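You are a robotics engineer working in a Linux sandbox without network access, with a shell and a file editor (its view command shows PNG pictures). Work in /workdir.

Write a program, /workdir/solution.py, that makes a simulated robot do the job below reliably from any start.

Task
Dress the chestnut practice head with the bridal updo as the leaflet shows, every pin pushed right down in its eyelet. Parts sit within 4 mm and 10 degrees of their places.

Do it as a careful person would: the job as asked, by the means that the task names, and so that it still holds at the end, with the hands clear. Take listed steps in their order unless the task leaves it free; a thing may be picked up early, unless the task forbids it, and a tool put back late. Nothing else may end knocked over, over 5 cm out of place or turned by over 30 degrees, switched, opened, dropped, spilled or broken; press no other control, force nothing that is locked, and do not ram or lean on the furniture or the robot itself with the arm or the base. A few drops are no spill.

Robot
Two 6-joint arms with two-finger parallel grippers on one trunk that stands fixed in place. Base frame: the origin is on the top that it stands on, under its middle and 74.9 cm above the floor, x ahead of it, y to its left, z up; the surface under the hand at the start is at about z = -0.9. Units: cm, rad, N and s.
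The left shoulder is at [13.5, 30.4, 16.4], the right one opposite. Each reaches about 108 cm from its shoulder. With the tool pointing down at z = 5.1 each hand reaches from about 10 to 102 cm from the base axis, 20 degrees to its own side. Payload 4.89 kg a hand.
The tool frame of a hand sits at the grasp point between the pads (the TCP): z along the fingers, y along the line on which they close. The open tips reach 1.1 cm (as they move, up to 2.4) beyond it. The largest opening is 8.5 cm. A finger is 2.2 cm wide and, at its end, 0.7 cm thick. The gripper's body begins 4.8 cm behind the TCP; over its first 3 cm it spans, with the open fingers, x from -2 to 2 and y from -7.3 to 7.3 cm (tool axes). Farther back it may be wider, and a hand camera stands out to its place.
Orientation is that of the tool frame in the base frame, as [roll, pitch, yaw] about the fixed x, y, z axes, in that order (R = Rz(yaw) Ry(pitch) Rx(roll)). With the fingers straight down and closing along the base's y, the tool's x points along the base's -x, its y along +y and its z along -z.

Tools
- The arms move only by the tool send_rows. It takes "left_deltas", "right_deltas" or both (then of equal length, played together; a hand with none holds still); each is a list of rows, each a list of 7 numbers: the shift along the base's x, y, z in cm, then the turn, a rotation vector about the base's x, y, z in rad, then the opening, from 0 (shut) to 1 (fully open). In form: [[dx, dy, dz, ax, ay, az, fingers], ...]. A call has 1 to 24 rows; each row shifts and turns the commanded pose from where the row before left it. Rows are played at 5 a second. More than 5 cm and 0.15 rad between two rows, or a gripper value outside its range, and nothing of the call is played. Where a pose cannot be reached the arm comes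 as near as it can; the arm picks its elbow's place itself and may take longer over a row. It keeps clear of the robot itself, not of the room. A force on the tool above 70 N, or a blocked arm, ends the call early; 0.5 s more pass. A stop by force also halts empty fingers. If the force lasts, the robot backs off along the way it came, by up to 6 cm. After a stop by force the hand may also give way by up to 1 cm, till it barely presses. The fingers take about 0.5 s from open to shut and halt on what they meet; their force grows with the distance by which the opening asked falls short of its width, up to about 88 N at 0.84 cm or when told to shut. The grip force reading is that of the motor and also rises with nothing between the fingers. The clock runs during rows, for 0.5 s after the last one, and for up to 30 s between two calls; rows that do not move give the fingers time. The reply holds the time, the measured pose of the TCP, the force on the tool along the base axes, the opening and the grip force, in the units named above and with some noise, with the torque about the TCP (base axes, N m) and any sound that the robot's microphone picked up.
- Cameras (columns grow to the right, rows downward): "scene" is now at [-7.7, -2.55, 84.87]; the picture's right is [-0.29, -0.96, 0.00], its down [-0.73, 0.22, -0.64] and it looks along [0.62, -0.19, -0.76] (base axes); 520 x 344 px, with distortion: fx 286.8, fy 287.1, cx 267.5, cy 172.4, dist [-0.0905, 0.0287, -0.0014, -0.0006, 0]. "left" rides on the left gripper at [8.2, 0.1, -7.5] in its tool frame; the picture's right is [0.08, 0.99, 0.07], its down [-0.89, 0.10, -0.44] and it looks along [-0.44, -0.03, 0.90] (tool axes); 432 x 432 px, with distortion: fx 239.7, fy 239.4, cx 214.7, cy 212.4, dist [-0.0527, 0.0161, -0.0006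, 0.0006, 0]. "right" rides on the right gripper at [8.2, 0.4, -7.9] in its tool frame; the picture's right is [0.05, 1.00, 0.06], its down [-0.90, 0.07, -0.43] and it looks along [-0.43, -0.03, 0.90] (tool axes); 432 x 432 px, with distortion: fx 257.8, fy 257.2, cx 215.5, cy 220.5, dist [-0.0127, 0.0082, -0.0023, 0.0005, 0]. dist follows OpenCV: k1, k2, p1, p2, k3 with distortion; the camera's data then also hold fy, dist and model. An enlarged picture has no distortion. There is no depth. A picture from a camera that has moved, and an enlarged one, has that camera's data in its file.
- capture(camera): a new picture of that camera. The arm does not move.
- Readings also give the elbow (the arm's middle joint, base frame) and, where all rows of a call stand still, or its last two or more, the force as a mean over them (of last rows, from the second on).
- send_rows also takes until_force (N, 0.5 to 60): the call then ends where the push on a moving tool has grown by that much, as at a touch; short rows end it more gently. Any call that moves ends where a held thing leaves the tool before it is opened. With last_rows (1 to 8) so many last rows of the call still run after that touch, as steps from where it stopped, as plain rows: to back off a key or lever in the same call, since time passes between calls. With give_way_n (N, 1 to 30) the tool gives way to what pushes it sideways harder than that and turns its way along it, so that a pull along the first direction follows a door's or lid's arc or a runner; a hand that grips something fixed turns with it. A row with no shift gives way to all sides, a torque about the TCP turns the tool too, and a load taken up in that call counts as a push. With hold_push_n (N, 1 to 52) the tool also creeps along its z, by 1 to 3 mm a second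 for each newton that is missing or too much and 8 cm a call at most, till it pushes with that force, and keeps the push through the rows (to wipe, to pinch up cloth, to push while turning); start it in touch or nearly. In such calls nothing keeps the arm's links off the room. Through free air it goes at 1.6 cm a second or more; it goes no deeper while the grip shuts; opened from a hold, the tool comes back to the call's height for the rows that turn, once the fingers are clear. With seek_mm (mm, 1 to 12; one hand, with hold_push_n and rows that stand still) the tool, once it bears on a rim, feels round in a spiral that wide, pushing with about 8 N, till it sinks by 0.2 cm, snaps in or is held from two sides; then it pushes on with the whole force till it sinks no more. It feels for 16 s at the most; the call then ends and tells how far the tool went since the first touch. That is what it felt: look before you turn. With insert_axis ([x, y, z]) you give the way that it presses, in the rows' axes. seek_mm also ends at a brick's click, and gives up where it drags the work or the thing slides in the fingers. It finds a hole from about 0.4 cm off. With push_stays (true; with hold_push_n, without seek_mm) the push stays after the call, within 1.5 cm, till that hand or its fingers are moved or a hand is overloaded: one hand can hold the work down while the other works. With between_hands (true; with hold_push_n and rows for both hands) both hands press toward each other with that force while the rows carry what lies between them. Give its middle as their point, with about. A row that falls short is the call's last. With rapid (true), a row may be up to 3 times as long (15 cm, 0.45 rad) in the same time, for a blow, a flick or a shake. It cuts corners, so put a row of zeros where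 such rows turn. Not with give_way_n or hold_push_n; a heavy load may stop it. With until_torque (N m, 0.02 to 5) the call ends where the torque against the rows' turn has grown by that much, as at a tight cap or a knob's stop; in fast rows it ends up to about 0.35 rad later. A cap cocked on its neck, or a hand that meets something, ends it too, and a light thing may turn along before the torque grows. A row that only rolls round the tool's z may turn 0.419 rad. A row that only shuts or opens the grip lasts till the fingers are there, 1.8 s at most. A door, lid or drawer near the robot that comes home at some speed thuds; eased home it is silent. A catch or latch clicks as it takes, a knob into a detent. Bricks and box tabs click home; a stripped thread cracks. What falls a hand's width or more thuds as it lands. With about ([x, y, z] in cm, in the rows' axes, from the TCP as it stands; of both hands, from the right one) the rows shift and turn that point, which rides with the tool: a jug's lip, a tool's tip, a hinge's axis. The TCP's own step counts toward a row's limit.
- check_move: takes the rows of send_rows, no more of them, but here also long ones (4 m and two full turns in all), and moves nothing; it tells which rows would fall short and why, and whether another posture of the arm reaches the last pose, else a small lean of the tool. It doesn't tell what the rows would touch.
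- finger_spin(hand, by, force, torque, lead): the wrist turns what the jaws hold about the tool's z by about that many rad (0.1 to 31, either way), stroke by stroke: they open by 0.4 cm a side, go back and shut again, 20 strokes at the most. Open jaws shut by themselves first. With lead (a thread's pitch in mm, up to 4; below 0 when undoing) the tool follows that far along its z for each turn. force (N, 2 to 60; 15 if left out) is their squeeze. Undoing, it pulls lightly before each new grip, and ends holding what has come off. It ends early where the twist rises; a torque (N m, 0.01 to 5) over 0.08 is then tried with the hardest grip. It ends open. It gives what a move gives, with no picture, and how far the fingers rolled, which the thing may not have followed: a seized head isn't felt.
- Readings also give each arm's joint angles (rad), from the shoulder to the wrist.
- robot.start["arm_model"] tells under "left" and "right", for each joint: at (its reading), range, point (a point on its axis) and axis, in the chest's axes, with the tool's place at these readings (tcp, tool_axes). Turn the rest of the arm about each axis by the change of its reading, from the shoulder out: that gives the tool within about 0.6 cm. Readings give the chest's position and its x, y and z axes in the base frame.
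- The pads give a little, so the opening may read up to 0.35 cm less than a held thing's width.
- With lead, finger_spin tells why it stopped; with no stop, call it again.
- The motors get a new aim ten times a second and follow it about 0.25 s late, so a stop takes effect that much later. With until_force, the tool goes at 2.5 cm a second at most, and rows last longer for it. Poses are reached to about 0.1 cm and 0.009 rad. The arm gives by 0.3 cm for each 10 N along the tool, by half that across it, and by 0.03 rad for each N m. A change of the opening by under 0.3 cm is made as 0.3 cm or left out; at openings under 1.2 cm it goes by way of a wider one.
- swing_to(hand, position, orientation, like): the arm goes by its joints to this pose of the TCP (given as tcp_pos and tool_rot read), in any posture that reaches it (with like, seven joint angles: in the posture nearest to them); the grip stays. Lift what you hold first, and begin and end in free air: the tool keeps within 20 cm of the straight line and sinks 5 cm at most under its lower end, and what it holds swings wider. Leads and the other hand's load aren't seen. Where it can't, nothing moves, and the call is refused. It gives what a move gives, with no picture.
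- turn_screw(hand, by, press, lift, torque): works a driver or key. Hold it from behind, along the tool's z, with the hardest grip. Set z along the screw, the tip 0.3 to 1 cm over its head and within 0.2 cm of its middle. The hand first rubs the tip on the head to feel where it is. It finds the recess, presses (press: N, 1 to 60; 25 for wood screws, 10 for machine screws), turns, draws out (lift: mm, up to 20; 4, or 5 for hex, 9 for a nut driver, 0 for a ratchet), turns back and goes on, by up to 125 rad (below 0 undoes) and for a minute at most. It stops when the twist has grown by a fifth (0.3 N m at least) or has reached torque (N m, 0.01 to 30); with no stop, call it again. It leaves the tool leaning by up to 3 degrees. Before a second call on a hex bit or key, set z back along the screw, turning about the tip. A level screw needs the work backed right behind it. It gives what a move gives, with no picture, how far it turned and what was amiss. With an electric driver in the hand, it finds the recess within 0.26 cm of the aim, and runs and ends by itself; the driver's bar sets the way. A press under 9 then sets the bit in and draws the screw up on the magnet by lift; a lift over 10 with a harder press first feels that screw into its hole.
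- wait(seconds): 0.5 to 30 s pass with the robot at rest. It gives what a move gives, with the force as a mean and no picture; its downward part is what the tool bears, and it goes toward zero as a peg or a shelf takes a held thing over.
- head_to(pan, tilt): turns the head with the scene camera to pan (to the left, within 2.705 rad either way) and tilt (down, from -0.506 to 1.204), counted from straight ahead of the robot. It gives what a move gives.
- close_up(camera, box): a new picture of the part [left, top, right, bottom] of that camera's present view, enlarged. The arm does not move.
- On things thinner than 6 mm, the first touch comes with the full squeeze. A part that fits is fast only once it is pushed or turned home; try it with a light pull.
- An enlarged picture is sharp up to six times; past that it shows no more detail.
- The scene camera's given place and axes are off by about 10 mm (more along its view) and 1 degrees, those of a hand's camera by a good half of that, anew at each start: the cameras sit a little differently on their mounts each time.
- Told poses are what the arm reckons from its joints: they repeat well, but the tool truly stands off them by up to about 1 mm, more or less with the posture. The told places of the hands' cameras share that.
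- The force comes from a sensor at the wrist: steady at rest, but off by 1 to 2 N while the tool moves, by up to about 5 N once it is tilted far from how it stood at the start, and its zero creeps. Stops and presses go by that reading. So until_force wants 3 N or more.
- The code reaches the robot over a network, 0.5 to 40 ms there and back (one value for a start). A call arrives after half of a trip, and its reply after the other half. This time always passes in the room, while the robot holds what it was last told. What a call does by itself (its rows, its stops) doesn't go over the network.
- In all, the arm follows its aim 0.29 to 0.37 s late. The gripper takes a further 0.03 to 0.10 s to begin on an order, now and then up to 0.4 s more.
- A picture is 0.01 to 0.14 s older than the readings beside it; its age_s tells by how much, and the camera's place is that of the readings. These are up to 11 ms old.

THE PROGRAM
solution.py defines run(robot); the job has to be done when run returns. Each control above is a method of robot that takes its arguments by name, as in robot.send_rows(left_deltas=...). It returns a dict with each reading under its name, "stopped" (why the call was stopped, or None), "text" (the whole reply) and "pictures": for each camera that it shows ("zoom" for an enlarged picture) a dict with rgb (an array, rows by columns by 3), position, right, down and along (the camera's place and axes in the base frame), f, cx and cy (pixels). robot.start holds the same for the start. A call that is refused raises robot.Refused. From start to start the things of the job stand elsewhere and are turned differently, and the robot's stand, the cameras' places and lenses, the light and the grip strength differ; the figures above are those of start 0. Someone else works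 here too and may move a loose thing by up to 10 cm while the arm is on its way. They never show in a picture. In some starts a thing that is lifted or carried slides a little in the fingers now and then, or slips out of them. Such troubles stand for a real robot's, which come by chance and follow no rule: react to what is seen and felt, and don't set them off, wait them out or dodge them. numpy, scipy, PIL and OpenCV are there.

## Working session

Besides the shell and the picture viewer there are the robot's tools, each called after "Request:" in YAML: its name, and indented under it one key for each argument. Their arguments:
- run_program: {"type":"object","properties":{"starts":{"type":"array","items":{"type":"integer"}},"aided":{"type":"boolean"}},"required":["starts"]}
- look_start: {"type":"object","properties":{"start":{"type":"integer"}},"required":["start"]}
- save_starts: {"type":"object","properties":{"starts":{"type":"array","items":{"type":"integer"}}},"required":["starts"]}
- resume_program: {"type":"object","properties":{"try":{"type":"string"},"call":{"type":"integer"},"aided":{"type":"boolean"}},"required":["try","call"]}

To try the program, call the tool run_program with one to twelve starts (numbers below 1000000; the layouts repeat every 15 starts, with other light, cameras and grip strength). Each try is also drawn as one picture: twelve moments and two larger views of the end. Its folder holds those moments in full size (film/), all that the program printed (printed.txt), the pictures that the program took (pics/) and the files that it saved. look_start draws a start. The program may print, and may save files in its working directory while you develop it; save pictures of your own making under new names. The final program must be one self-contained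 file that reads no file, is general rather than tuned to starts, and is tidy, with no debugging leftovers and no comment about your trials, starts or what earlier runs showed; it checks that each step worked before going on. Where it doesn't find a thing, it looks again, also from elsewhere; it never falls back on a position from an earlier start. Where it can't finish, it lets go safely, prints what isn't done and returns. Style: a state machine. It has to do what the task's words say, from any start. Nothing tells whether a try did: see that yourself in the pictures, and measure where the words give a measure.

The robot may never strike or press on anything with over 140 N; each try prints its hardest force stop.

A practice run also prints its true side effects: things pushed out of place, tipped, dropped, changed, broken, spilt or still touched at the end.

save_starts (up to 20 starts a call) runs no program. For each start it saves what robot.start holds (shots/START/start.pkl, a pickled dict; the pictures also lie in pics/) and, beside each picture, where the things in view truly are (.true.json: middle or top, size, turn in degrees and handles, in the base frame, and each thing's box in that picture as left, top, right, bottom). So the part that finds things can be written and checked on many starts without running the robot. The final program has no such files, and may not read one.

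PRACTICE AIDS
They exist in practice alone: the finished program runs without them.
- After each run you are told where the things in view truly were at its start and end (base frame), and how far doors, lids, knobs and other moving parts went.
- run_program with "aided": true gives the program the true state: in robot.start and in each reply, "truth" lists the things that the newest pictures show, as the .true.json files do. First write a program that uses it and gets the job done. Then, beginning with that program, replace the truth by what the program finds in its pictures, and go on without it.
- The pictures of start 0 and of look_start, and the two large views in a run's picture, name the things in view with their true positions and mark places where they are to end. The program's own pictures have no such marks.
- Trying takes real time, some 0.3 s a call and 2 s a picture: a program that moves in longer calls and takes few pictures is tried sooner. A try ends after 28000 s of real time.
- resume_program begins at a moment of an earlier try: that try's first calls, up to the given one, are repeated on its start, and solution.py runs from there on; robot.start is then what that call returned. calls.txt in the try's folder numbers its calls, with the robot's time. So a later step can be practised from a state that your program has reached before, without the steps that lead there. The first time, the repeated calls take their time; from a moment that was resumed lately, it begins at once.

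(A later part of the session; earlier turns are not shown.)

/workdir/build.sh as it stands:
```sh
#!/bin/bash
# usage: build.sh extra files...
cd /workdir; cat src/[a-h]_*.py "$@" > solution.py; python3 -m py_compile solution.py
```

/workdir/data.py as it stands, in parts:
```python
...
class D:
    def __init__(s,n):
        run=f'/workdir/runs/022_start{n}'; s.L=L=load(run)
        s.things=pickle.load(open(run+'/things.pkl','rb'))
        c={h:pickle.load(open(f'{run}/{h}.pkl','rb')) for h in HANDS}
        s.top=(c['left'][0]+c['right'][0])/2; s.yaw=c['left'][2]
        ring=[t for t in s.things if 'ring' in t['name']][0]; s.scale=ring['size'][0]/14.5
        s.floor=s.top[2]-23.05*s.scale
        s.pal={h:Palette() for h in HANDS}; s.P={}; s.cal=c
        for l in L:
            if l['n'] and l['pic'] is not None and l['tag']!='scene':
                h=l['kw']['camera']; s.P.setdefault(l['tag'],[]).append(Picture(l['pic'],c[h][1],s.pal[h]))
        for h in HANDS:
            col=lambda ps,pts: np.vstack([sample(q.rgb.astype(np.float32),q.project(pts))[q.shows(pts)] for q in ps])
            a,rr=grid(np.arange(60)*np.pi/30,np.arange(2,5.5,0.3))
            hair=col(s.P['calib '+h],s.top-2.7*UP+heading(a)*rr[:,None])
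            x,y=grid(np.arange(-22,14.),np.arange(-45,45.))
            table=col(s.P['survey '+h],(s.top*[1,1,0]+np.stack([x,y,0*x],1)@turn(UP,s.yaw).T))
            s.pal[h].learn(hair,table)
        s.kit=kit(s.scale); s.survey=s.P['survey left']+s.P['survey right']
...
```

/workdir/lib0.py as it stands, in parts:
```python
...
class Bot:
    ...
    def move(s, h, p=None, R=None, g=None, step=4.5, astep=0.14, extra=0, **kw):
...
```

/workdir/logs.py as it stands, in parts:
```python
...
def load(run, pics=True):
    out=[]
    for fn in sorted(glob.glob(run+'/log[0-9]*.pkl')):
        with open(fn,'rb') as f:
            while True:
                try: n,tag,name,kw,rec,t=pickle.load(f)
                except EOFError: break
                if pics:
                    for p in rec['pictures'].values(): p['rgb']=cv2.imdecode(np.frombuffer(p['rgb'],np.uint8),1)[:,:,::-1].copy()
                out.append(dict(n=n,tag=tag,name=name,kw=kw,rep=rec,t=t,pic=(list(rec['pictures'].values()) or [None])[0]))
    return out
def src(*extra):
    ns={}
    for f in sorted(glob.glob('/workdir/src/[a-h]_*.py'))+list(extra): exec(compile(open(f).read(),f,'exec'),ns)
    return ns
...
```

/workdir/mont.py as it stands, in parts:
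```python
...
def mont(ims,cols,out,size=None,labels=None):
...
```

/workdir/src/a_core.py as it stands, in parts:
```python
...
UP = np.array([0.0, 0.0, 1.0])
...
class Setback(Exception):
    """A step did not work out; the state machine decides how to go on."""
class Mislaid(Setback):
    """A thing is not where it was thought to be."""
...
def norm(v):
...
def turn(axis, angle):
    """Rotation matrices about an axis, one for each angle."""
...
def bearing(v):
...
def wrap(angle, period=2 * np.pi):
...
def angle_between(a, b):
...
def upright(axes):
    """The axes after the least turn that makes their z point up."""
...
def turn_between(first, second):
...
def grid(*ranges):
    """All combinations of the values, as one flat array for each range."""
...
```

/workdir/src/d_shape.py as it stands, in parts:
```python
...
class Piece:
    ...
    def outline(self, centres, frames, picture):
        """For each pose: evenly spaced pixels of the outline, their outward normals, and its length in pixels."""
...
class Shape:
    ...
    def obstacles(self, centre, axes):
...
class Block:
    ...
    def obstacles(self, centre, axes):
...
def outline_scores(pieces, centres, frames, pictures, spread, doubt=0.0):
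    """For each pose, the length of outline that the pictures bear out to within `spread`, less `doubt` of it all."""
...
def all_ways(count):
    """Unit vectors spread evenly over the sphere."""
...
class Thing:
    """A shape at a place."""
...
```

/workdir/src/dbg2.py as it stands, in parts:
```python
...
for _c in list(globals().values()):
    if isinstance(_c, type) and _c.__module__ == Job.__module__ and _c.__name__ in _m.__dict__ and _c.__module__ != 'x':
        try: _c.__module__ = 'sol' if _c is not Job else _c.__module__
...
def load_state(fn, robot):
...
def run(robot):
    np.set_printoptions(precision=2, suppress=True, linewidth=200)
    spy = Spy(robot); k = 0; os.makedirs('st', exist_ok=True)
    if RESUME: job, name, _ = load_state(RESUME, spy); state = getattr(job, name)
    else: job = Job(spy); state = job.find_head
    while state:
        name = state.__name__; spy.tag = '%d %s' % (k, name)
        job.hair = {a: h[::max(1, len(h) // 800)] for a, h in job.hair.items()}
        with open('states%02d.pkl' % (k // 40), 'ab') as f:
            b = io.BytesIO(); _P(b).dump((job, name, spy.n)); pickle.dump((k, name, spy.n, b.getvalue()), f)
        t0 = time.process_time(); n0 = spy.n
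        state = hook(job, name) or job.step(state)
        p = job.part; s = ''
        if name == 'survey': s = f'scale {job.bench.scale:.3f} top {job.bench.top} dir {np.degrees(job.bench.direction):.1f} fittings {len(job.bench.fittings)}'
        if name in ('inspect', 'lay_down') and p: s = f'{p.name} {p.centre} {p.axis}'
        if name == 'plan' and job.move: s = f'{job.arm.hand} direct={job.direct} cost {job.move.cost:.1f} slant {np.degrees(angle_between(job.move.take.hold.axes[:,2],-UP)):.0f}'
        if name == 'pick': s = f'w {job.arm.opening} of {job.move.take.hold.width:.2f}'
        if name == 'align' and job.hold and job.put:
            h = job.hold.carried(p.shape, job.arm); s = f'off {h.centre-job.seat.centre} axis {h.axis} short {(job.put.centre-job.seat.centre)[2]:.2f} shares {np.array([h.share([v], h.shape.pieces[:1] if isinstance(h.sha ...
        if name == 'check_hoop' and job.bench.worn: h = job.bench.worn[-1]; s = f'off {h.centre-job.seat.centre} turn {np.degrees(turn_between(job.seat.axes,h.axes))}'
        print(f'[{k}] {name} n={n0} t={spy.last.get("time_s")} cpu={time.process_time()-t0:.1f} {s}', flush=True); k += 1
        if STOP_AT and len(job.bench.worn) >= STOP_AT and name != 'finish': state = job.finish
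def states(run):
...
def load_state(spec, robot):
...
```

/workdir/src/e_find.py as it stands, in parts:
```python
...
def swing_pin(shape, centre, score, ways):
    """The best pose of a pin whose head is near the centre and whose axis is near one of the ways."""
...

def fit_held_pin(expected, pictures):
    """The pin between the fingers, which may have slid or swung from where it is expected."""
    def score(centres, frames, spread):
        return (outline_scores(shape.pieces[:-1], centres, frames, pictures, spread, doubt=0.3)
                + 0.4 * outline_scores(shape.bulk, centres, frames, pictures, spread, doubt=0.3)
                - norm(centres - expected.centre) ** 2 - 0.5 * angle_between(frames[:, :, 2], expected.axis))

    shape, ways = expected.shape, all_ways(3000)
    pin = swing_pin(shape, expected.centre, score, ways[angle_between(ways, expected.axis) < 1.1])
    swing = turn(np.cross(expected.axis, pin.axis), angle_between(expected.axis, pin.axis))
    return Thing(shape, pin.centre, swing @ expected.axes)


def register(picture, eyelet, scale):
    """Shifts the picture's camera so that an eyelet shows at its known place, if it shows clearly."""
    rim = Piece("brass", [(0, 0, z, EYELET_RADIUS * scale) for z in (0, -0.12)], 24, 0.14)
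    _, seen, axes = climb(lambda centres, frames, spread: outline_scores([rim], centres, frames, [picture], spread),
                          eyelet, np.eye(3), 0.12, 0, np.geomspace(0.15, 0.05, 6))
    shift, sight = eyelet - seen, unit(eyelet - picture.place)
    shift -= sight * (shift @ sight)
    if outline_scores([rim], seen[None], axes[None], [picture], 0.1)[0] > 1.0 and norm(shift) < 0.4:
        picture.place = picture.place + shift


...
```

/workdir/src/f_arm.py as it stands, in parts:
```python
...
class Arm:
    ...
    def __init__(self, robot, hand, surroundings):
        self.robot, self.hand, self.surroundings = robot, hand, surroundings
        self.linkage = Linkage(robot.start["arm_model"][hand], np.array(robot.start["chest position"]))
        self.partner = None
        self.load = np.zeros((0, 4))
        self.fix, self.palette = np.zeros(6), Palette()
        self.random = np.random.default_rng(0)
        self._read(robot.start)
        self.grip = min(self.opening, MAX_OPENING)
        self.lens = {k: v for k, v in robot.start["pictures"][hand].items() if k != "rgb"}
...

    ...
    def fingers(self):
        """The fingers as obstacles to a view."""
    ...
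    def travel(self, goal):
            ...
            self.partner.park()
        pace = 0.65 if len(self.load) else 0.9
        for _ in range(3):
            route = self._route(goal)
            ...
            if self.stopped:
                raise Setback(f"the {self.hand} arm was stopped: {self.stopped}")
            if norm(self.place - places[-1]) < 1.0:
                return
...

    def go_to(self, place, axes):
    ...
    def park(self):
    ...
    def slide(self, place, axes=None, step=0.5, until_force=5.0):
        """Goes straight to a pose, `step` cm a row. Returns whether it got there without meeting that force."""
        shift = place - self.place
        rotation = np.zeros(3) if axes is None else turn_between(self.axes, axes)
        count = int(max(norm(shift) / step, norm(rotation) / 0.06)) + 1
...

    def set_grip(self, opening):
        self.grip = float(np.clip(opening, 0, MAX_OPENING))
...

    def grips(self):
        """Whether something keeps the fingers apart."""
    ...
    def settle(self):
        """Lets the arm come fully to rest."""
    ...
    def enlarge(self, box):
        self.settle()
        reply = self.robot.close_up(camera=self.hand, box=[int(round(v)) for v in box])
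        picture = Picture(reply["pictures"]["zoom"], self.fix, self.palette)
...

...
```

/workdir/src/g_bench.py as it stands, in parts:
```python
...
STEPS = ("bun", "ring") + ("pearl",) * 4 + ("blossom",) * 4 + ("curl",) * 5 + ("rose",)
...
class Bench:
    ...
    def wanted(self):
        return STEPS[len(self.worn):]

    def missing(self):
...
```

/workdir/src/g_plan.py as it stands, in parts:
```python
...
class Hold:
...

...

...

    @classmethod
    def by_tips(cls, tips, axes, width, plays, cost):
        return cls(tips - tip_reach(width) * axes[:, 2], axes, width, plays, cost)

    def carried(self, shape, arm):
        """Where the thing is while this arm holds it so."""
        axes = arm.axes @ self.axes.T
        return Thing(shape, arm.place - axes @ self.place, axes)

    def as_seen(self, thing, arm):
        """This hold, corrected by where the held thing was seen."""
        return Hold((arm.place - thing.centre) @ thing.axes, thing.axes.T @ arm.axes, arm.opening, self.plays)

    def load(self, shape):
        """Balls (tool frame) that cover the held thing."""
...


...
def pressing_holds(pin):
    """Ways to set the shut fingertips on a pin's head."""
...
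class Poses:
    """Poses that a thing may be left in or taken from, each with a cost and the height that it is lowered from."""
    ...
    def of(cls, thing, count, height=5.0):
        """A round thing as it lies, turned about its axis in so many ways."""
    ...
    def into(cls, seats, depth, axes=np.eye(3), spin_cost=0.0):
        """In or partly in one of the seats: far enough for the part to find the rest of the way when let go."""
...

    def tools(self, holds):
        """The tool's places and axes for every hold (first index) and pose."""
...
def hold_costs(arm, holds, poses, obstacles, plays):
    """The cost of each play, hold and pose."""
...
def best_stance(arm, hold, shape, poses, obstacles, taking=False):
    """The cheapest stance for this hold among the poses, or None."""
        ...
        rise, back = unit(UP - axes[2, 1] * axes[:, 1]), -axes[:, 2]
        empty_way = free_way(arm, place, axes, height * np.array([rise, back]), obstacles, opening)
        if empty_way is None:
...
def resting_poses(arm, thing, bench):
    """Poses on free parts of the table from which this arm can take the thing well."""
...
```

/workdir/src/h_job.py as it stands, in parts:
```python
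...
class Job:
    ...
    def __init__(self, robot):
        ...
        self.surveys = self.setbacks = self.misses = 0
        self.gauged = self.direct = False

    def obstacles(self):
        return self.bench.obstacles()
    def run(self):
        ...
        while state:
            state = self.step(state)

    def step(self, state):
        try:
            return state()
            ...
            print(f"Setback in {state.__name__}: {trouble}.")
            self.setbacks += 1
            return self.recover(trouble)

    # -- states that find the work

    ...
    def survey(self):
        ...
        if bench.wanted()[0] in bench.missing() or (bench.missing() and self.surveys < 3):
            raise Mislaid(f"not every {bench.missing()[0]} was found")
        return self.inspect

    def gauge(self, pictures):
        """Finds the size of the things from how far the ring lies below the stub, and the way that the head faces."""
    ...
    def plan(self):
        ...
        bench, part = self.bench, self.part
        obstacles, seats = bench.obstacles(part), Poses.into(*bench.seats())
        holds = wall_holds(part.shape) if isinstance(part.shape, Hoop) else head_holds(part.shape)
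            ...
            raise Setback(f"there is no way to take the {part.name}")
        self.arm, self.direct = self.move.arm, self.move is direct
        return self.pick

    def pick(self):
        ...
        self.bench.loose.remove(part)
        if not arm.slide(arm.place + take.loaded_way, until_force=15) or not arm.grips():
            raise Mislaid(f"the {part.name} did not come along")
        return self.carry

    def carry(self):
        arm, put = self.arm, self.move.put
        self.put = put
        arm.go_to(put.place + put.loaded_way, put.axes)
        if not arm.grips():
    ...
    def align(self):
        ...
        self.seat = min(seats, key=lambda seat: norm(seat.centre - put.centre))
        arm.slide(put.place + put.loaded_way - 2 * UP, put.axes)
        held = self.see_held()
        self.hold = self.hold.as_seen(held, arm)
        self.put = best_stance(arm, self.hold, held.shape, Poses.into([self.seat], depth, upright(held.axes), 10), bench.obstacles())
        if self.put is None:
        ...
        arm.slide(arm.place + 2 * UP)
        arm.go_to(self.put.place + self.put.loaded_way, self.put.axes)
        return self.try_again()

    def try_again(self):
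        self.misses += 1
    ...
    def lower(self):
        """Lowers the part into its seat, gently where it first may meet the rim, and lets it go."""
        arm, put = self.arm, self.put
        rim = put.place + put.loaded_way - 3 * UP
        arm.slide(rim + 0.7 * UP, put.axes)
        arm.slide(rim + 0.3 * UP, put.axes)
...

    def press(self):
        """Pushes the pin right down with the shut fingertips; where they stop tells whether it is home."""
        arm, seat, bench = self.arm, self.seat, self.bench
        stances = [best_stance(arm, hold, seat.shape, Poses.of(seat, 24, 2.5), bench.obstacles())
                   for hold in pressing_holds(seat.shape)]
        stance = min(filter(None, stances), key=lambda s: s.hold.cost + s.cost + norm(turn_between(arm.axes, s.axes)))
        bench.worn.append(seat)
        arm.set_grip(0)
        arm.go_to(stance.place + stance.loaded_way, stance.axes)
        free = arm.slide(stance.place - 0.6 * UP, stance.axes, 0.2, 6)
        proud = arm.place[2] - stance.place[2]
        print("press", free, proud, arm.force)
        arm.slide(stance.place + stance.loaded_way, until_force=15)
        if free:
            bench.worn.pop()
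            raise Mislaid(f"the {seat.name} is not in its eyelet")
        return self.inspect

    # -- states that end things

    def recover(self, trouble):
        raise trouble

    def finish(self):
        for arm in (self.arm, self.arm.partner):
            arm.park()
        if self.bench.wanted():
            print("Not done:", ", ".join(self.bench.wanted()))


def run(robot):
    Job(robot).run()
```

View /workdir/tmp/a.png

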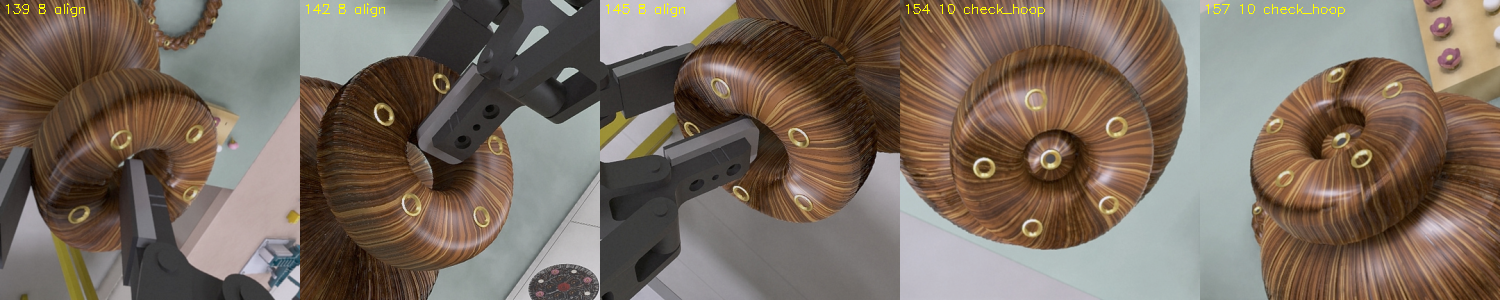

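```bash
cd /workdir
cat data.py | head -60; cat mont.py
cat > rp.py <<'E'
"""offline replay of a logged try"""
import sys,os,glob,pickle,numpy as np,cv2
from logs import load
from mont import mont
ns={'__name__':'solx'}
for f in sorted(glob.glob('/workdir/src/[a-h]_*.py'))+['/workdir/src/dbg.py','/workdir/src/dbg2.py']: exec(compile(open(f).read(),f,'exec'),ns)
globals().update({k:v for k,v in ns.items() if not k.startswith('__') and k!='run'})
np.set_printoptions(precision=2,suppress=True,linewidth=200)
_L={}
def log(run):
    if run not in _L: _L[run]=load(path(run),False)
    return _L[run]
def path(run): return run if '/' in run else '/workdir/runs/'+run.replace('_','_start')
class Fake:
    class Refused(Exception): pass
    def __init__(s,run,n): s.L=log(run); s.n=n; s.start=s.L[0]['rep']
    def __getattr__(s,name):
        def call(**kw):
            # skip or repeat moves so that pictures stay in step
            if name=='close_up':
                while s.L[s.n]['name']!=name: s.n+=1
            elif s.L[s.n]['name']=='close_up':
                k=s.n
                while s.L[k]['name']=='close_up': k-=1
                return s.L[k]['rep']
            l=s.L[s.n]; s.n+=1; r=dict(l['rep'])
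            r['pictures']={c:dict(p,rgb=cv2.imdecode(np.frombuffer(p['rgb'],np.uint8),1)[:,:,::-1].copy()) for c,p in r['pictures'].items()}
            return r
        return call
def job(run,k):
    name,n,b=states(path(run))[k]
    j,name,_=load_state(b,Fake(run,n)); j.next=getattr(j,name); return j
def draw(p,things,size=432,gamma=0.8):
    im=cv2.resize((255*(p.rgb[:,:,::-1]/255)**gamma).astype(np.uint8),(size,size),interpolation=cv2.INTER_CUBIC); k=size/p.size[0]
    for t,col in zip(things,[(0,255,0),(255,0,255),(255,255,0),(0,0,255)]*20):
        for t in (t if isinstance(t,list) else [t]):
            if p.depth(t.centre)<3: continue
            for piece in t.shape.pieces:
                for x in piece.outline(t.centre[None],t.axes[None],p)[0][0]:
                    if np.all(np.abs(x)<5000): cv2.circle(im,tuple(int(v) for v in (x+.5)*k),1,col,-1)
    return im
def overlay(pictures,things,cols=4,size=380,labels=None):
    mont([draw(p,things,size) for p in pictures],min(cols,len(pictures)),'/workdir/tmp/a.png',(size,size),labels or ['']*len(pictures))
E
cat > q.py <<'E'
from rp import *
j=job('023_18',37)
arm=j.arm
exp=None
try: j.next()
except Setback as e: print(e)
h=j.hold.carried(j.part.shape,arm)
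print(h.centre-j.seat.centre,h.axis, arm.posture, j.move.put.cost, j.move.put.centre-j.seat.centre)
seats,depth=j.bench.seats()
P=Poses.into([j.seat],depth,upright(h.axes),10)
print(upright(h.axes))
print(hold_costs(arm,[j.hold],P,j.bench.obstacles(),j.hold.plays[-1:]))
overlay(j.views,[h])
E
python3 q.py
```

```text
from logs import *
from mont import mont
import time
globals().update(src())
STARTS=(15,17,18,19,21,22,23,24,25,26,27,28)
NAMES={'hair bun':'bun','plait ring':'ring','pin curl':'curl','pearl pin':'pearl','blossom pin':'blossom','rose pin':'rose'}
class D:
    def __init__(s,n):
        run=f'/workdir/runs/022_start{n}'; s.L=L=load(run)
        s.things=pickle.load(open(run+'/things.pkl','rb'))
        c={h:pickle.load(open(f'{run}/{h}.pkl','rb')) for h in HANDS}
        s.top=(c['left'][0]+c['right'][0])/2; s.yaw=c['left'][2]
        ring=[t for t in s.things if 'ring' in t['name']][0]; s.scale=ring['size'][0]/14.5
        s.floor=s.top[2]-23.05*s.scale
        s.pal={h:Palette() for h in HANDS}; s.P={}; s.cal=c
        for l in L:
            if l['n'] and l['pic'] is not None and l['tag']!='scene':
                h=l['kw']['camera']; s.P.setdefault(l['tag'],[]).append(Picture(l['pic'],c[h][1],s.pal[h]))
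        for h in HANDS:
            col=lambda ps,pts: np.vstack([sample(q.rgb.astype(np.float32),q.project(pts))[q.shows(pts)] for q in ps])
            a,rr=grid(np.arange(60)*np.pi/30,np.arange(2,5.5,0.3))
            hair=col(s.P['calib '+h],s.top-2.7*UP+heading(a)*rr[:,None])
            x,y=grid(np.arange(-22,14.),np.arange(-45,45.))
            table=col(s.P['survey '+h],(s.top*[1,1,0]+np.stack([x,y,0*x],1)@turn(UP,s.yaw).T))
            s.pal[h].learn(hair,table)
        s.kit=kit(s.scale); s.survey=s.P['survey left']+s.P['survey right']
def draw(p,things,im=None,k=1):
    im=cv2.resize(p.rgb[:,:,::-1],None,fx=k,fy=k) if im is None else im
    for t in things:
        if p.depth(t.centre)<3: continue
        for pc in t.shape.pieces:
            px,nn,_=pc.outline(t.centre[None],t.axes[None],p)
            for q in px[0]: cv2.circle(im,tuple(np.clip((q+.5)*k-.5,-9999,9999).round().astype(int).tolist()),1,(255,255,0),-1)
    return im
def classes(p):
    C={'card':(60,0,60),'wood':(0,120,0),'hair':(0,0,160),'stem':(255,255,0),'rose':(0,0,255),'blossom':(255,0,0),'gleam':(200,200,200)}
    return np.clip(np.nan_to_num(sum(p.material(m)[...,:1]*np.array(c) for m,c in C.items())),0,255).astype(np.uint8)
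def big(d,n):
    sc,L=pickle.load(open('/workdir/tmp/big.pkl','rb'))[n]; K=kit(sc); T=[]
    for nm,c,a,s in L:
        t=Thing(Block(s) if nm=='holder' else Easel(s) if nm=='leaflet' else K[nm],c,a)
        if nm=='holder' and any(o.name=='holder' and norm(o.centre-c)<6 for o in T): continue
        T.append(t)
    for t,z in ((T[0],4),(T[3],2)):
        s=t.surface()
        for ps in d.P.values():
            for p in ps: p.mask(s[s[:,2]>z])
    return sc,K,T
def crop(p,things,c,w,size=200):
    k=size/(w*p.pixels_per_cm(c)); im=draw(p,things,k=k); q=(p.project(c)+.5)*k-.5
    return cv2.getRectSubPix(im,(size,size),tuple(q.tolist()))
import sys,cv2,numpy as np
def mont(ims,cols,out,size=None,labels=None):
    ims=[cv2.resize(i,size,interpolation=cv2.INTER_AREA if size[0]<i.shape[1] else cv2.INTER_CUBIC) if size else i.copy() for i in ims]
    H=max(i.shape[0] for i in ims);W=max(i.shape[1] for i in ims)
    rows=(len(ims)+cols-1)//cols
    M=np.zeros((H*rows,W*cols,3),np.uint8)
    for k,i in enumerate(ims):
        if i.ndim==2: i=cv2.cvtColor(i,cv2.COLOR_GRAY2BGR)
        if labels: cv2.putText(i,str(labels[k]),(3,13),0,0.45,(0,255,255),1)
        M[k//cols*H:k//cols*H+i.shape[0],k%cols*W:k%cols*W+i.shape[1]]=i
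    cv2.imwrite(out,M)
if __name__=='__main__':
    out=sys.argv[1];cols=int(sys.argv[2]);sz=int(sys.argv[3]);fs=sys.argv[4:]
    mont([cv2.imread(f) for f in fs],cols,out,(sz,sz) if sz else None,[f.split('/')[-1][:-4] for f in fs])
the pearl sits badly in the fingers
[ 0.17 -0.03  2.64] [-0.01  0.13  0.99] [-0.43  0.99  0.44  1.77  0.04 -0.11] 0.8010643403072967 [0.  0.  0.1]
[[-0.03  1.   -0.  ]
 [-1.   -0.03  0.  ]
 [ 0.   -0.    1.  ]]
[[[3.08 3.44 3.38 3.68  inf  inf  inf  inf  inf  inf  inf  inf  inf  inf  inf  inf  inf  inf  inf  inf  inf  inf  inf  inf  inf  inf  inf  inf  inf  inf  inf  inf  inf  inf  inf  inf  inf  inf  inf
    inf  inf  inf  inf  inf  inf  inf  inf  inf  inf  inf  inf  inf  inf  inf  inf  inf  inf  inf  inf  inf  inf  inf  inf  inf  inf  inf  inf  inf  inf  inf  inf  inf  inf  inf  inf  inf  inf  inf
    inf  inf]]]
```

View /workdir/tmp/a.png

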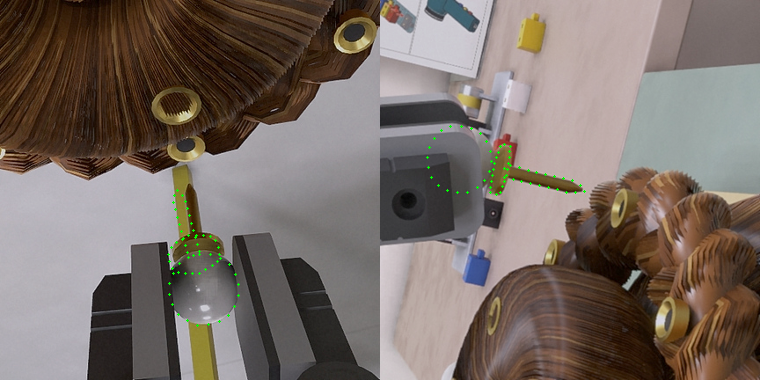

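```bash
cd /workdir && cat > ed.py <<'E'
def sub(fn,*pairs):
    s=open('/workdir/src/'+fn).read()
    for a,b in zip(pairs[::2],pairs[1::2]):
        assert s.count(a)==1,(fn,s.count(a),a)
        s=s.replace(a,b)
    open('/workdir/src/'+fn,'w').write(s)
def cut(fn,start,end,new):
    """replace from start up to (not including) end"""
    s=open('/workdir/src/'+fn).read()
    assert s.count(start)==1,(fn,s.count(start),start)
    i=s.index(start); j=s.index(end,i+1) if end else len(s)
    open('/workdir/src/'+fn,'w').write(s[:i]+new+s[j:])
E
cat > q.py <<'E'
from ed import *
cut('e_find.py','def fit_held_pin','def register','''def fit_held_pin(expected, pictures, squeeze):
    """The pin between the fingers. It may have slid or swung, but hardly along `squeeze`, on which they close."""
    def score(centres, frames, spread):
        return (outline_scores(shape.pieces[:-1], centres, frames, pictures, spread, doubt=0.3)
                + 0.4 * outline_scores(shape.bulk, centres, frames, pictures, spread, doubt=0.3)
                - norm(centres - expected.centre) ** 2 - 0.5 * angle_between(frames[:, :, 2], expected.axis)
                - np.minimum(40 * (frames[:, :, 2] @ squeeze) ** 2, 0.8))

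    shape, ways = expected.shape, all_ways(3000)
    pin = swing_pin(shape, expected.centre, score, ways[angle_between(ways, expected.axis) < 1.1])
    swing = turn(np.cross(expected.axis, pin.axis), angle_between(expected.axis, pin.axis))
    return Thing(shape, pin.centre, swing @ expected.axes)


''')
cut('g_plan.py','    @classmethod\n    def into','    def tools','''    @classmethod
    def into(cls, seats, depth, hover, axes=np.eye(3), spin_cost=0.0):
        """In or partly in one of the seats: far enough for the part to find the rest of the way when let go."""
        shape = seats[0].shape
        if isinstance(shape, Hoop):
            spins = bearing(seats[0].axes[:, 0]) - bearing(axes[:, 0]) + np.arange(0, 6.28, shape.pitch)
            shorts = np.arange(0.15, 0.65 * depth, 0.2)
        else:
            spins, shorts = np.arange(20) * np.pi / 10, np.linspace(0.1, depth - 0.95, 4)
        seat, spin, short = grid(np.arange(len(seats)), wrap(spins), shorts)
        centres = np.array([seat.centre for seat in seats])[seat] + short[:, None] * UP
        return cls(centres, turn(UP, spin) @ axes, 3 * (short / depth) + spin_cost * np.abs(spin), depth - short + hover)

''')
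sub('f_arm.py','''        self.partner = None
''','''        self.partner = self.haven = None
''','''        pace = 0.65 if len(self.load) else 0.9
''','''        pace, self.haven = 0.65 if len(self.load) else 0.9, None
''','raise Setback(f"the {self.hand} arm was stopped','raise Mislaid(f"the {self.hand} arm was stopped',
'''        shift = place - self.place
        rotation''','''        shift, self.haven = place - self.place, self.place if self.haven is None else self.haven
        rotation''',
'''    def set_grip(self''','''    def back_off(self):
        """Returns to where the last way through free air ended."""
        if self.haven is not None:
            self.slide(self.haven, until_force=15)

    def set_grip(self''')
sub('g_bench.py','''        return STEPS[len(self.worn):]
''','''        """The steps that are still to do."""
        names = [thing.name for thing in self.worn]
        return [name for k, name in enumerate(STEPS) if STEPS[:k].count(name) >= names.count(name)]
''')
sub('h_job.py','''            self.setbacks += 1
            return self.recover(trouble)
''','''            self.setbacks += 1
            self.in_doubt |= isinstance(trouble, Mislaid)
            return self.recover if self.setbacks < self.MOST_SETBACKS + 5 else None
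''','''        self.gauged = self.direct = False
''','''        self.gauged = self.direct = False
        self.in_doubt = True
''','''            state = self.step(state)
''','''            state = self.step(state)
        if self.bench.wanted():
            print("Not done:", ", ".join(self.bench.wanted()))
''','''was found")
        return self.inspect
''','''was found")
        self.in_doubt = False
        return self.inspect
''','Poses.into(*bench.seats())','Poses.into(*bench.seats(), 3.0)',
'Poses.into([self.seat], depth, upright(held.axes), 10), bench.obstacles())','''Poses.into([self.seat], depth, 1.0, upright(held.axes), 10),
                               bench.obstacles())''',
'''        arm.slide(put.place + put.loaded_way - 2 * UP, put.axes)
''','''        arm.slide(self.at_rim() + UP, put.axes)
''','arm.go_to(self.put.place + self.put.loaded_way, self.put.axes)','arm.go_to(self.at_rim() + 3 * UP, self.put.axes)',
'''    def try_again(self):''','''    def at_rim(self):
        """Where the tool is when the held part is about to enter its seat."""
        return self.put.place + self.seat.centre - self.put.centre + self.bench.seats()[1] * UP

    def try_again(self):''',
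'''        arm, put = self.arm, self.put
        rim = put.place + put.loaded_way - 3 * UP
''','''        arm, put, rim = self.arm, self.put, self.at_rim()
''','''        if not arm.slide(arm.place + take.loaded_way, until_force=15) or not arm.grips():
''','''        if not arm.slide(arm.place + take.loaded_way, until_force=15) or not arm.grips():
            arm.set_grip(take.opening)
''')
cut('h_job.py','    def press(self):','def run(robot)','''    def press(self):
        """Pushes the pin right down with the shut fingertips; where they stop tells whether it is home."""
        arm, seat, bench = self.arm, self.seat, self.bench
        stances = [best_stance(arm, hold, seat.shape, Poses.of(seat, 24, 2.5), bench.obstacles())
                   for hold in pressing_holds(seat.shape)]
        stance = min(filter(None, stances), key=lambda s: s.hold.cost + s.cost + norm(turn_between(arm.axes, s.axes)))
        bench.worn.append(seat)
        arm.set_grip(0)
        arm.go_to(stance.place + stance.loaded_way, stance.axes)
        for force in (6, 25, 6):
            arm.slide(stance.place - (0.3 + 0.05 * force) * UP, stance.axes, 0.2, force)
            self.proud = arm.place[2] - stance.place[2]
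            arm.back_off()
            if self.proud < 0.15 and force < 10:
                break
        if abs(self.proud) > 0.35:
            bench.worn.pop()
            raise Mislaid(f"the {seat.name} is not in its eyelet")
        return self.inspect

    # -- states that end things

    def recover(self):
        """Gets the hand into free air and chooses where to take the job up again."""
        arm = self.arm
        arm.settle()
        if self.part:
            self.part.setbacks += 1
        if self.hold and not arm.grips():
            self.hold, arm.load, self.in_doubt = None, arm.load[:0], True
        arm.back_off()
        if self.hold:
            return self.set_aside
        if self.setbacks >= self.MOST_SETBACKS:
            return self.finish
        if not self.hair:
            return self.find_head
        return self.survey if self.in_doubt else self.inspect

    def set_aside(self):
        """Plans to lay the held part on the table, or else to put it back."""
        rest = resting_poses(self.arm, self.hold.carried(self.part.shape, self.arm), self.bench)
        self.put = best_stance(self.arm, self.hold, self.part.shape, rest, self.bench.obstacles()) or self.move.take
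        self.direct = False
        return self.carry

    def finish(self):
        for arm in (self.arm, self.arm.partner):
            arm.park()


''')
sub('h_job.py','''        self.arm, self.direct = self.move.arm, self.move is direct
''','''        self.arm, self.put, self.direct = self.move.arm, self.move.put, self.move is direct
''','''        arm, put = self.arm, self.move.put
        self.put = put
''','''        arm, put = self.arm, self.put
''')
sub('g_plan.py','height * np.array([rise, back])','max(height, 4) * np.array([rise, back])')
sub('dbg2.py',"os.makedirs('st', exist_ok=True)","sys.stdout = open('trace.txt', 'a')",
"        if name == 'check_hoop'","        if name == 'press': s = f'proud {job.proud:.2f}'\n        if name == 'check_hoop'",
"        if name == 'align' and job.hold and job.put:","        if name == 'align' and job.hold and job.put and state == job.lower:")
E
python3 q.py && ./build.sh src/dbg.py src/dbg2.py && cat > q.py <<'E'
from rp import *
j=job('023_18',37); j.put=j.move.put
for a in j.arms: a.haven=None
arm=j.arm
try: print(j.next())
except Setback as e: print(e)
h=j.hold.carried(j.part.shape,arm)
print(h.centre-j.seat.centre,h.axis)
E
python3 q.py
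```

```text
Traceback (most recent call last):
  File "/workdir/q.py", line 5, in <module>
    try: print(j.next())
               ~~~~~~^^
  File "/workdir/src/h_job.py", line 236, in align
    held = self.see_held()
  File "/workdir/src/h_job.py", line 284, in see_held
    held, telling = fit_held_pin(expected, pictures), shape.pieces[:1]
                    ~~~~~~~~~~~~^^^^^^^^^^^^^^^^^^^^
TypeError: fit_held_pin() missing 1 required positional argument: 'squeeze'
```

```bash
cd /workdir && python3 -c "
from ed import *
sub('h_job.py','fit_held_pin(expected, pictures)','fit_held_pin(expected, pictures, arm.axes[:, 1])')" && ./build.sh src/dbg.py src/dbg2.py && python3 q.py
```

```text
<bound method Job.lower of <sol.Job object at 0x7f0186d0b380>>
[ 0.15 -0.2   2.66] [-0.02  0.03  1.  ]
```

Request:
run_program:
  starts: [15,17,18,22,26,27]

```text
start 15: the program ran to its end; ended at 2274 s after 1621 calls; force stops 0; side effects: updo bun is still touched; picture: runs/024_start15/film.png
truly, at the start (base frame, cm): hair bun middle [63.2, -26.2, 0.7], turned -125.0 degrees; plait ring middle [66.1, 6.3, 0.1], turned 84.0 degrees; pin curl middle [54.5, -37.6, 1.1], turned 35.0 degrees; pin curl middle [80.0, -50.0, 0.3], turned 38.0 degrees; pin curl middle [68.0, -66.3, 1.1], turned -161.0 degrees; pin curl middle [79.0, -42.3, 0.3], turned -39.0 degrees; pin curl middle [61.3, -42.6, 1.1], turned 83.0 degrees; pearl pin middle [89.9, 4.1, 2.1], turned 127.0 degrees; blossom pin middle [84.4, -0.8, -0.3], turned 163.0 degrees; pearl pin middle [91.8, 8.0, 2.1], turned 148.0 degrees; blossom pin middle [87.8, 10.0, 1.9], turned -54.0 degrees; pearl pin middle [93.8, 12.0, 2.1], turned 137.0 degrees; blossom pin middle [88.4, 16.3, 1.9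], turned -178.0 degrees; pearl pin middle [95.7, 16.0, 2.1], turned -172.0 degrees; rose pin middle [60.2, -52.6, -0.1], turned 77.0 degrees; leaflet middle [39.7, -44.1, 12.5], turned 75.0 degrees
truly, at the end (base frame, cm): hair bun middle [47.3, -65.4, 40.9], turned -84.0 degrees; plait ring middle [66.1, 6.3, 0.1], turned 84.0 degrees; pin curl middle [54.5, -37.6, 1.1], turned 35.0 degrees; pin curl middle [80.0, -50.0, 0.3], turned 38.0 degrees; pin curl middle [68.0, -66.3, 1.1], turned -161.0 degrees; pin curl middle [79.0, -42.3, 0.3], turned -39.0 degrees; pin curl middle [61.3, -42.6, 1.1], turned 83.0 degrees; pearl pin middle [89.9, 4.1, 2.1], turned 127.0 degrees; blossom pin middle [84.4, -0.8, -0.3], turned 163.0 degrees; pearl pin middle [91.8, 8.0, 2.1], turned 148.0 degrees; blossom pin middle [87.8, 10.0, 1.9], turned -54.0 degrees; pearl pin middle [93.8, 12.0, 2.1], turned 137.0 degrees; blossom pin middle [88.4, 16.3, 1.9], turned -178.0 degrees; pearl pin middle [95.7, 16.0, 2.1], turned -172.0 degrees; rose pin middle [64.9, -52.5, -0.1], turned 66.0 degrees; leaflet middle [39.7, -44.1, 12.5], turned 75.0 degrees

start 17: the program ran to its end; ended at 2251 s after 1554 calls; force stops 0; side effects: updo bun was dropped, not set down; picture: runs/024_start17/film.png
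truly, at the start (base frame, cm): hair bun middle [82.8, -11.8, 0.9], turned -110.0 degrees; plait ring middle [57.6, 14.5, 0.3], turned 69.0 degrees; pin curl middle [81.4, -19.8, 0.5], turned -14.0 degrees; pin curl middle [73.6, -33.0, 1.4], turned -125.0 degrees; pin curl middle [67.8, -17.9, 1.4], turned -65.0 degrees; pin curl middle [66.4, -10.6, 1.4], turned 180.0 degrees; pin curl middle [86.3, -41.2, 1.4], turned -36.0 degrees; pearl pin middle [83.2, 19.3, 2.6], turned 167.0 degrees; blossom pin middle [78.1, 19.0, 2.4], turned 129.0 degrees; pearl pin middle [82.8, 24.4, 2.6], turned -57.0 degrees; blossom pin middle [77.8, 24.0, 2.4], turned -48.0 degrees; pearl pin middle [82.5, 29.4, 2.6], turned -156.0 degrees; blossom pin middle [77.4, 29.1, 2.4], turned 144.0 degrees; pearl pin middle [82.2, 34.5, 2.6], turned 10.0 degrees; blossom pin middle [77.1, 34.1, 2.4], turned 173.0 degrees; rose pin middle [75.0, -27.8, 0.1], turned -142.0 degrees
truly, at the end (base frame, cm): hair bun middle [74.7, -1.4, 24.3], turned 161.0 degrees; plait ring middle [57.6, 14.5, 0.3], turned 69.0 degrees; pin curl middle [81.4, -19.8, 0.5], turned -14.0 degrees; pin curl middle [73.6, -32.3, 1.4], turned -138.0 degrees; pin curl middle [67.8, -17.9, 1.4], turned -65.0 degrees; pin curl middle [66.4, -10.6, 1.4], turned 180.0 degrees; pin curl middle [86.3, -41.2, 1.4], turned -36.0 degrees; pearl pin middle [83.2, 19.3, 2.6], turned 167.0 degrees; blossom pin middle [78.1, 19.0, 2.4], turned 129.0 degrees; pearl pin middle [82.8, 24.4, 2.6], turned -57.0 degrees; blossom pin middle [77.8, 24.0, 2.4], turned -48.0 degrees; pearl pin middle [82.5, 29.4, 2.6], turned -156.0 degrees; blossom pin middle [77.4, 29.1, 2.4], turned 144.0 degrees; pearl pin middle [82.2, 34.5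, 2.6], turned 10.0 degrees; blossom pin middle [77.1, 34.1, 2.4], turned 173.0 degrees; rose pin middle [75.0, -27.8, 0.1], turned -142.0 degrees

start 18: the program ran to its end; ended at 2675 s after 1876 calls; force stops 0; side effects: updo curl on the floor; picture: runs/024_start18/film.png
truly, at the start (base frame, cm): hair bun middle [62.3, -25.7, 1.3], turned -15.0 degrees; plait ring middle [67.0, 10.3, 0.8], turned 91.0 degrees; pin curl middle [89.3, -19.2, 1.0], turned -57.0 degrees; pin curl middle [82.2, -53.2, 1.0], turned 106.0 degrees; pin curl middle [76.3, -20.6, 1.0], turned -145.0 degrees; pin curl middle [89.0, -25.0, 1.0], turned 51.0 degrees; pin curl middle [58.8, -2.5, 1.0], turned 38.0 degrees; pearl pin middle [85.3, 17.3, 2.8], turned 177.0 degrees; blossom pin middle [80.9, 17.1, 2.6], turned 124.0 degrees; pearl pin middle [85.1, 21.8, 2.8], turned -8.0 degrees; blossom pin middle [80.7, 21.6, 2.6], turned 126.0 degrees; pearl pin middle [84.9, 26.2, 2.8], turned -138.0 degrees; blossom pin middle [80.5, 26.0, 2.6], turned -58.0 degrees; pearl pin middle [84.7, 30.7, 2.8], turned -159.0 degrees; blossom pin middle [83.6, 38.8, 0.7], turned -40.0 degrees; rose pin middle [71.0, -17.2, 0.6], turned -139.0 degrees
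truly, at the end (base frame, cm): hair bun middle [79.2, -7.7, 20.9], turned -63.0 degrees; plait ring middle [79.0, -7.9, 19.4], turned 91.0 degrees; pin curl middle [82.2, -53.2, 1.0], turned 106.0 degrees; pin curl middle [71.5, 99.7, -73.0], turned 84.0 degrees; pin curl middle [89.4, -25.3, 1.0], turned 52.0 degrees; pin curl middle [58.8, -2.5, 1.0], turned 38.0 degrees; pearl pin middle [84.7, -7.7, 20.4], turned -68.0 degrees; blossom pin middle [83.0, -11.9, 20.2], turned -152.0 degrees; pearl pin middle [78.9, -2.2, 20.4], turned 44.0 degrees; blossom pin middle [74.9, -3.8, 20.2], turned 61.0 degrees; pearl pin middle [73.3, -7.9, 20.4], turned 75.0 degrees; blossom pin middle [83.0, -3.8, 20.2], turned 158.0 degrees; pearl pin middle [79.1, -13.5, 20.4], turned -100.0 degrees; blossom pin middle [75.1, -11.9, 20.2], turned -82.0 degrees; rose pin middle [71.0, -17.2, 0.6], turned -139.0 degrees

start 22: the program ran to its end; ended at 1717 s after 1389 calls; force stops 0; side effects: none; picture: runs/024_start22/film.png
truly, at the start (base frame, cm): hair bun middle [66.2, -14.4, 1.4], turned 7.0 degrees; plait ring middle [62.1, 30.3, 0.9], turned 97.0 degrees; pin curl middle [84.2, -5.1, 1.8], turned 5.0 degrees; pin curl middle [84.6, 1.5, 1.8], turned 47.0 degrees; pin curl middle [80.1, -25.4, 1.8], turned -147.0 degrees; pin curl middle [87.0, -40.8, 1.8], turned 149.0 degrees; pin curl middle [67.0, 1.0, 1.8], turned -5.0 degrees; pearl pin middle [85.1, 36.1, 2.9], turned -55.0 degrees; blossom pin middle [81.9, 33.0, 2.7], turned 21.0 degrees; pearl pin middle [82.0, 39.3, 2.9], turned -7.0 degrees; blossom pin middle [78.8, 36.2, 2.7], turned 70.0 degrees; pearl pin middle [78.8, 42.5, 2.9], turned 137.0 degrees; blossom pin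 middle [75.7, 39.3, 2.7], turned 148.0 degrees; pearl pin middle [75.7, 45.6, 2.9], turned -46.0 degrees; blossom pin middle [60.5, 57.6, 0.4], turned -129.0 degrees; rose pin middle [83.6, -3.2, 0.6], turned -79.0 degrees
truly, at the end (base frame, cm): hair bun middle [66.2, -14.4, 1.4], turned 7.0 degrees; plait ring middle [62.1, 30.3, 0.9], turned 97.0 degrees; pin curl middle [84.2, -5.1, 1.8], turned 5.0 degrees; pin curl middle [84.6, 1.5, 1.8], turned 47.0 degrees; pin curl middle [80.1, -25.4, 1.8], turned -147.0 degrees; pin curl middle [87.0, -40.8, 1.8], turned 149.0 degrees; pin curl middle [67.0, 1.0, 1.8], turned -5.0 degrees; pearl pin middle [85.1, 36.1, 2.9], turned -55.0 degrees; blossom pin middle [81.9, 33.0, 2.7], turned 21.0 degrees; pearl pin middle [82.0, 39.3, 2.9], turned -7.0 degrees; blossom pin middle [78.8, 36.2, 2.7], turned 70.0 degrees; pearl pin middle [78.8, 42.5, 2.9], turned 137.0 degrees; blossom pin middle [75.7, 39.3, 2.7], turned 148.0 degrees; pearl pin middle [75.7, 45.6, 2.9], turned -46.0 degrees; blossom pin middle [60.5, 57.6, 0.4], turned -129.0 degrees; rose pin middle [83.6, -3.2, 0.6], turned -79.0 degrees

start 26: the program ran to its end; ended at 1725 s after 1404 calls; force stops 0; side effects: none; picture: runs/024_start26/film.png
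truly, at the start (base frame, cm): hair bun middle [69.2, -18.0, 1.6], turned -18.0 degrees; plait ring middle [63.4, 18.7, 1.0], turned 104.0 degrees; pin curl middle [65.0, -31.2, 1.2], turned 147.0 degrees; pin curl middle [81.2, -5.9, 1.2], turned -8.0 degrees; pin curl middle [89.8, -32.0, 2.1], turned -7.0 degrees; pin curl middle [90.7, -17.9, 1.9], turned 134.0 degrees; pin curl middle [68.5, -3.3, 2.1], turned 21.0 degrees; pearl pin middle [88.0, 35.2, 3.3], turned 24.0 degrees; blossom pin middle [82.9, 34.7, 3.1], turned 32.0 degrees; pearl pin middle [87.6, 40.3, 3.3], turned 160.0 degrees; blossom pin middle [82.5, 39.8, 3.1], turned -17.0 degrees; blossom pin middle [79.9, 55.3, 0.5], turned 147.0 degrees; rose pin middle [75.2, -37.9, 0.7], turned -142.0 degrees; leaflet middle [51.7, -33.2, 13.7], turned 96.0 degrees
truly, at the end (base frame, cm): hair bun middle [69.2, -18.0, 1.6], turned -18.0 degrees; plait ring middle [63.4, 18.7, 1.0], turned 104.0 degrees; pin curl middle [65.0, -31.2, 1.2], turned 147.0 degrees; pin curl middle [81.2, -5.9, 1.2], turned -8.0 degrees; pin curl middle [89.8, -32.0, 2.1], turned -7.0 degrees; pin curl middle [68.5, -3.3, 2.1], turned 21.0 degrees; pearl pin middle [88.0, 35.2, 3.3], turned 24.0 degrees; blossom pin middle [82.9, 34.7, 3.1], turned 32.0 degrees; pearl pin middle [87.6, 40.3, 3.3], turned 160.0 degrees; blossom pin middle [82.5, 39.8, 3.1], turned -17.0 degrees; blossom pin middle [79.9, 55.3, 0.5], turned 147.0 degrees; rose pin middle [75.2, -37.9, 0.7], turned -142.0 degrees

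start 27: the program ran to its end; ended at 1772 s after 1413 calls; force stops 0; side effects: none; picture: runs/024_start27/film.png
truly, at the start (base frame, cm): hair bun middle [67.7, -17.3, 1.6], turned 11.0 degrees; plait ring middle [60.7, 11.4, 1.0], turned 84.0 degrees; pin curl middle [81.4, -25.4, 2.1], turned 34.0 degrees; pin curl middle [77.9, -40.5, 2.1], turned -91.0 degrees; pin curl middle [67.6, -37.5, 2.1], turned 75.0 degrees; pin curl middle [88.6, -27.6, 2.1], turned 129.0 degrees; pin curl middle [87.1, -32.6, 2.1], turned -160.0 degrees; pearl pin middle [87.7, 13.8, 3.2], turned -114.0 degrees; blossom pin middle [82.8, 13.1, 3.0], turned -73.0 degrees; pearl pin middle [86.9, 18.7, 3.2], turned 33.0 degrees; blossom pin middle [82.1, 17.9, 3.0], turned 137.0 degrees; pearl pin middle [86.2, 23.5, 3.2], turned 47.0 degrees; blossom pin middle [81.4, 22.8, 3.0], turned 145.0 degrees; pearl pin middle [85.5, 28.4, 3.2], turned 46.0 degrees; blossom pin middle [83.3, 39.0, 1.5], turned -78.0 degrees; rose pin middle [64.6, -5.7, 0.8], turned 60.0 degrees
truly, at the end (base frame, cm): hair bun middle [67.7, -17.3, 1.6], turned 11.0 degrees; plait ring middle [60.7, 11.4, 1.0], turned 84.0 degrees; pin curl middle [81.4, -25.4, 2.1], turned 34.0 degrees; pin curl middle [77.9, -40.5, 2.1], turned -91.0 degrees; pin curl middle [67.6, -37.5, 2.1], turned 75.0 degrees; pin curl middle [88.6, -27.6, 2.1], turned 129.0 degrees; pin curl middle [87.1, -32.6, 2.1], turned -160.0 degrees; pearl pin middle [87.7, 13.8, 3.2], turned -114.0 degrees; blossom pin middle [82.8, 13.1, 3.0], turned -73.0 degrees; pearl pin middle [86.9, 18.7, 3.2], turned 33.0 degrees; blossom pin middle [82.1, 17.9, 3.0], turned 137.0 degrees; pearl pin middle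 [86.2, 23.5, 3.2], turned 47.0 degrees; blossom pin middle [81.4, 22.8, 3.0], turned 145.0 degrees; pearl pin middle [85.5, 28.4, 3.2], turned 46.0 degrees; blossom pin middle [83.3, 39.0, 1.5], turned -78.0 degrees; rose pin middle [64.6, -5.7, 0.8], turned 60.0 degrees
```

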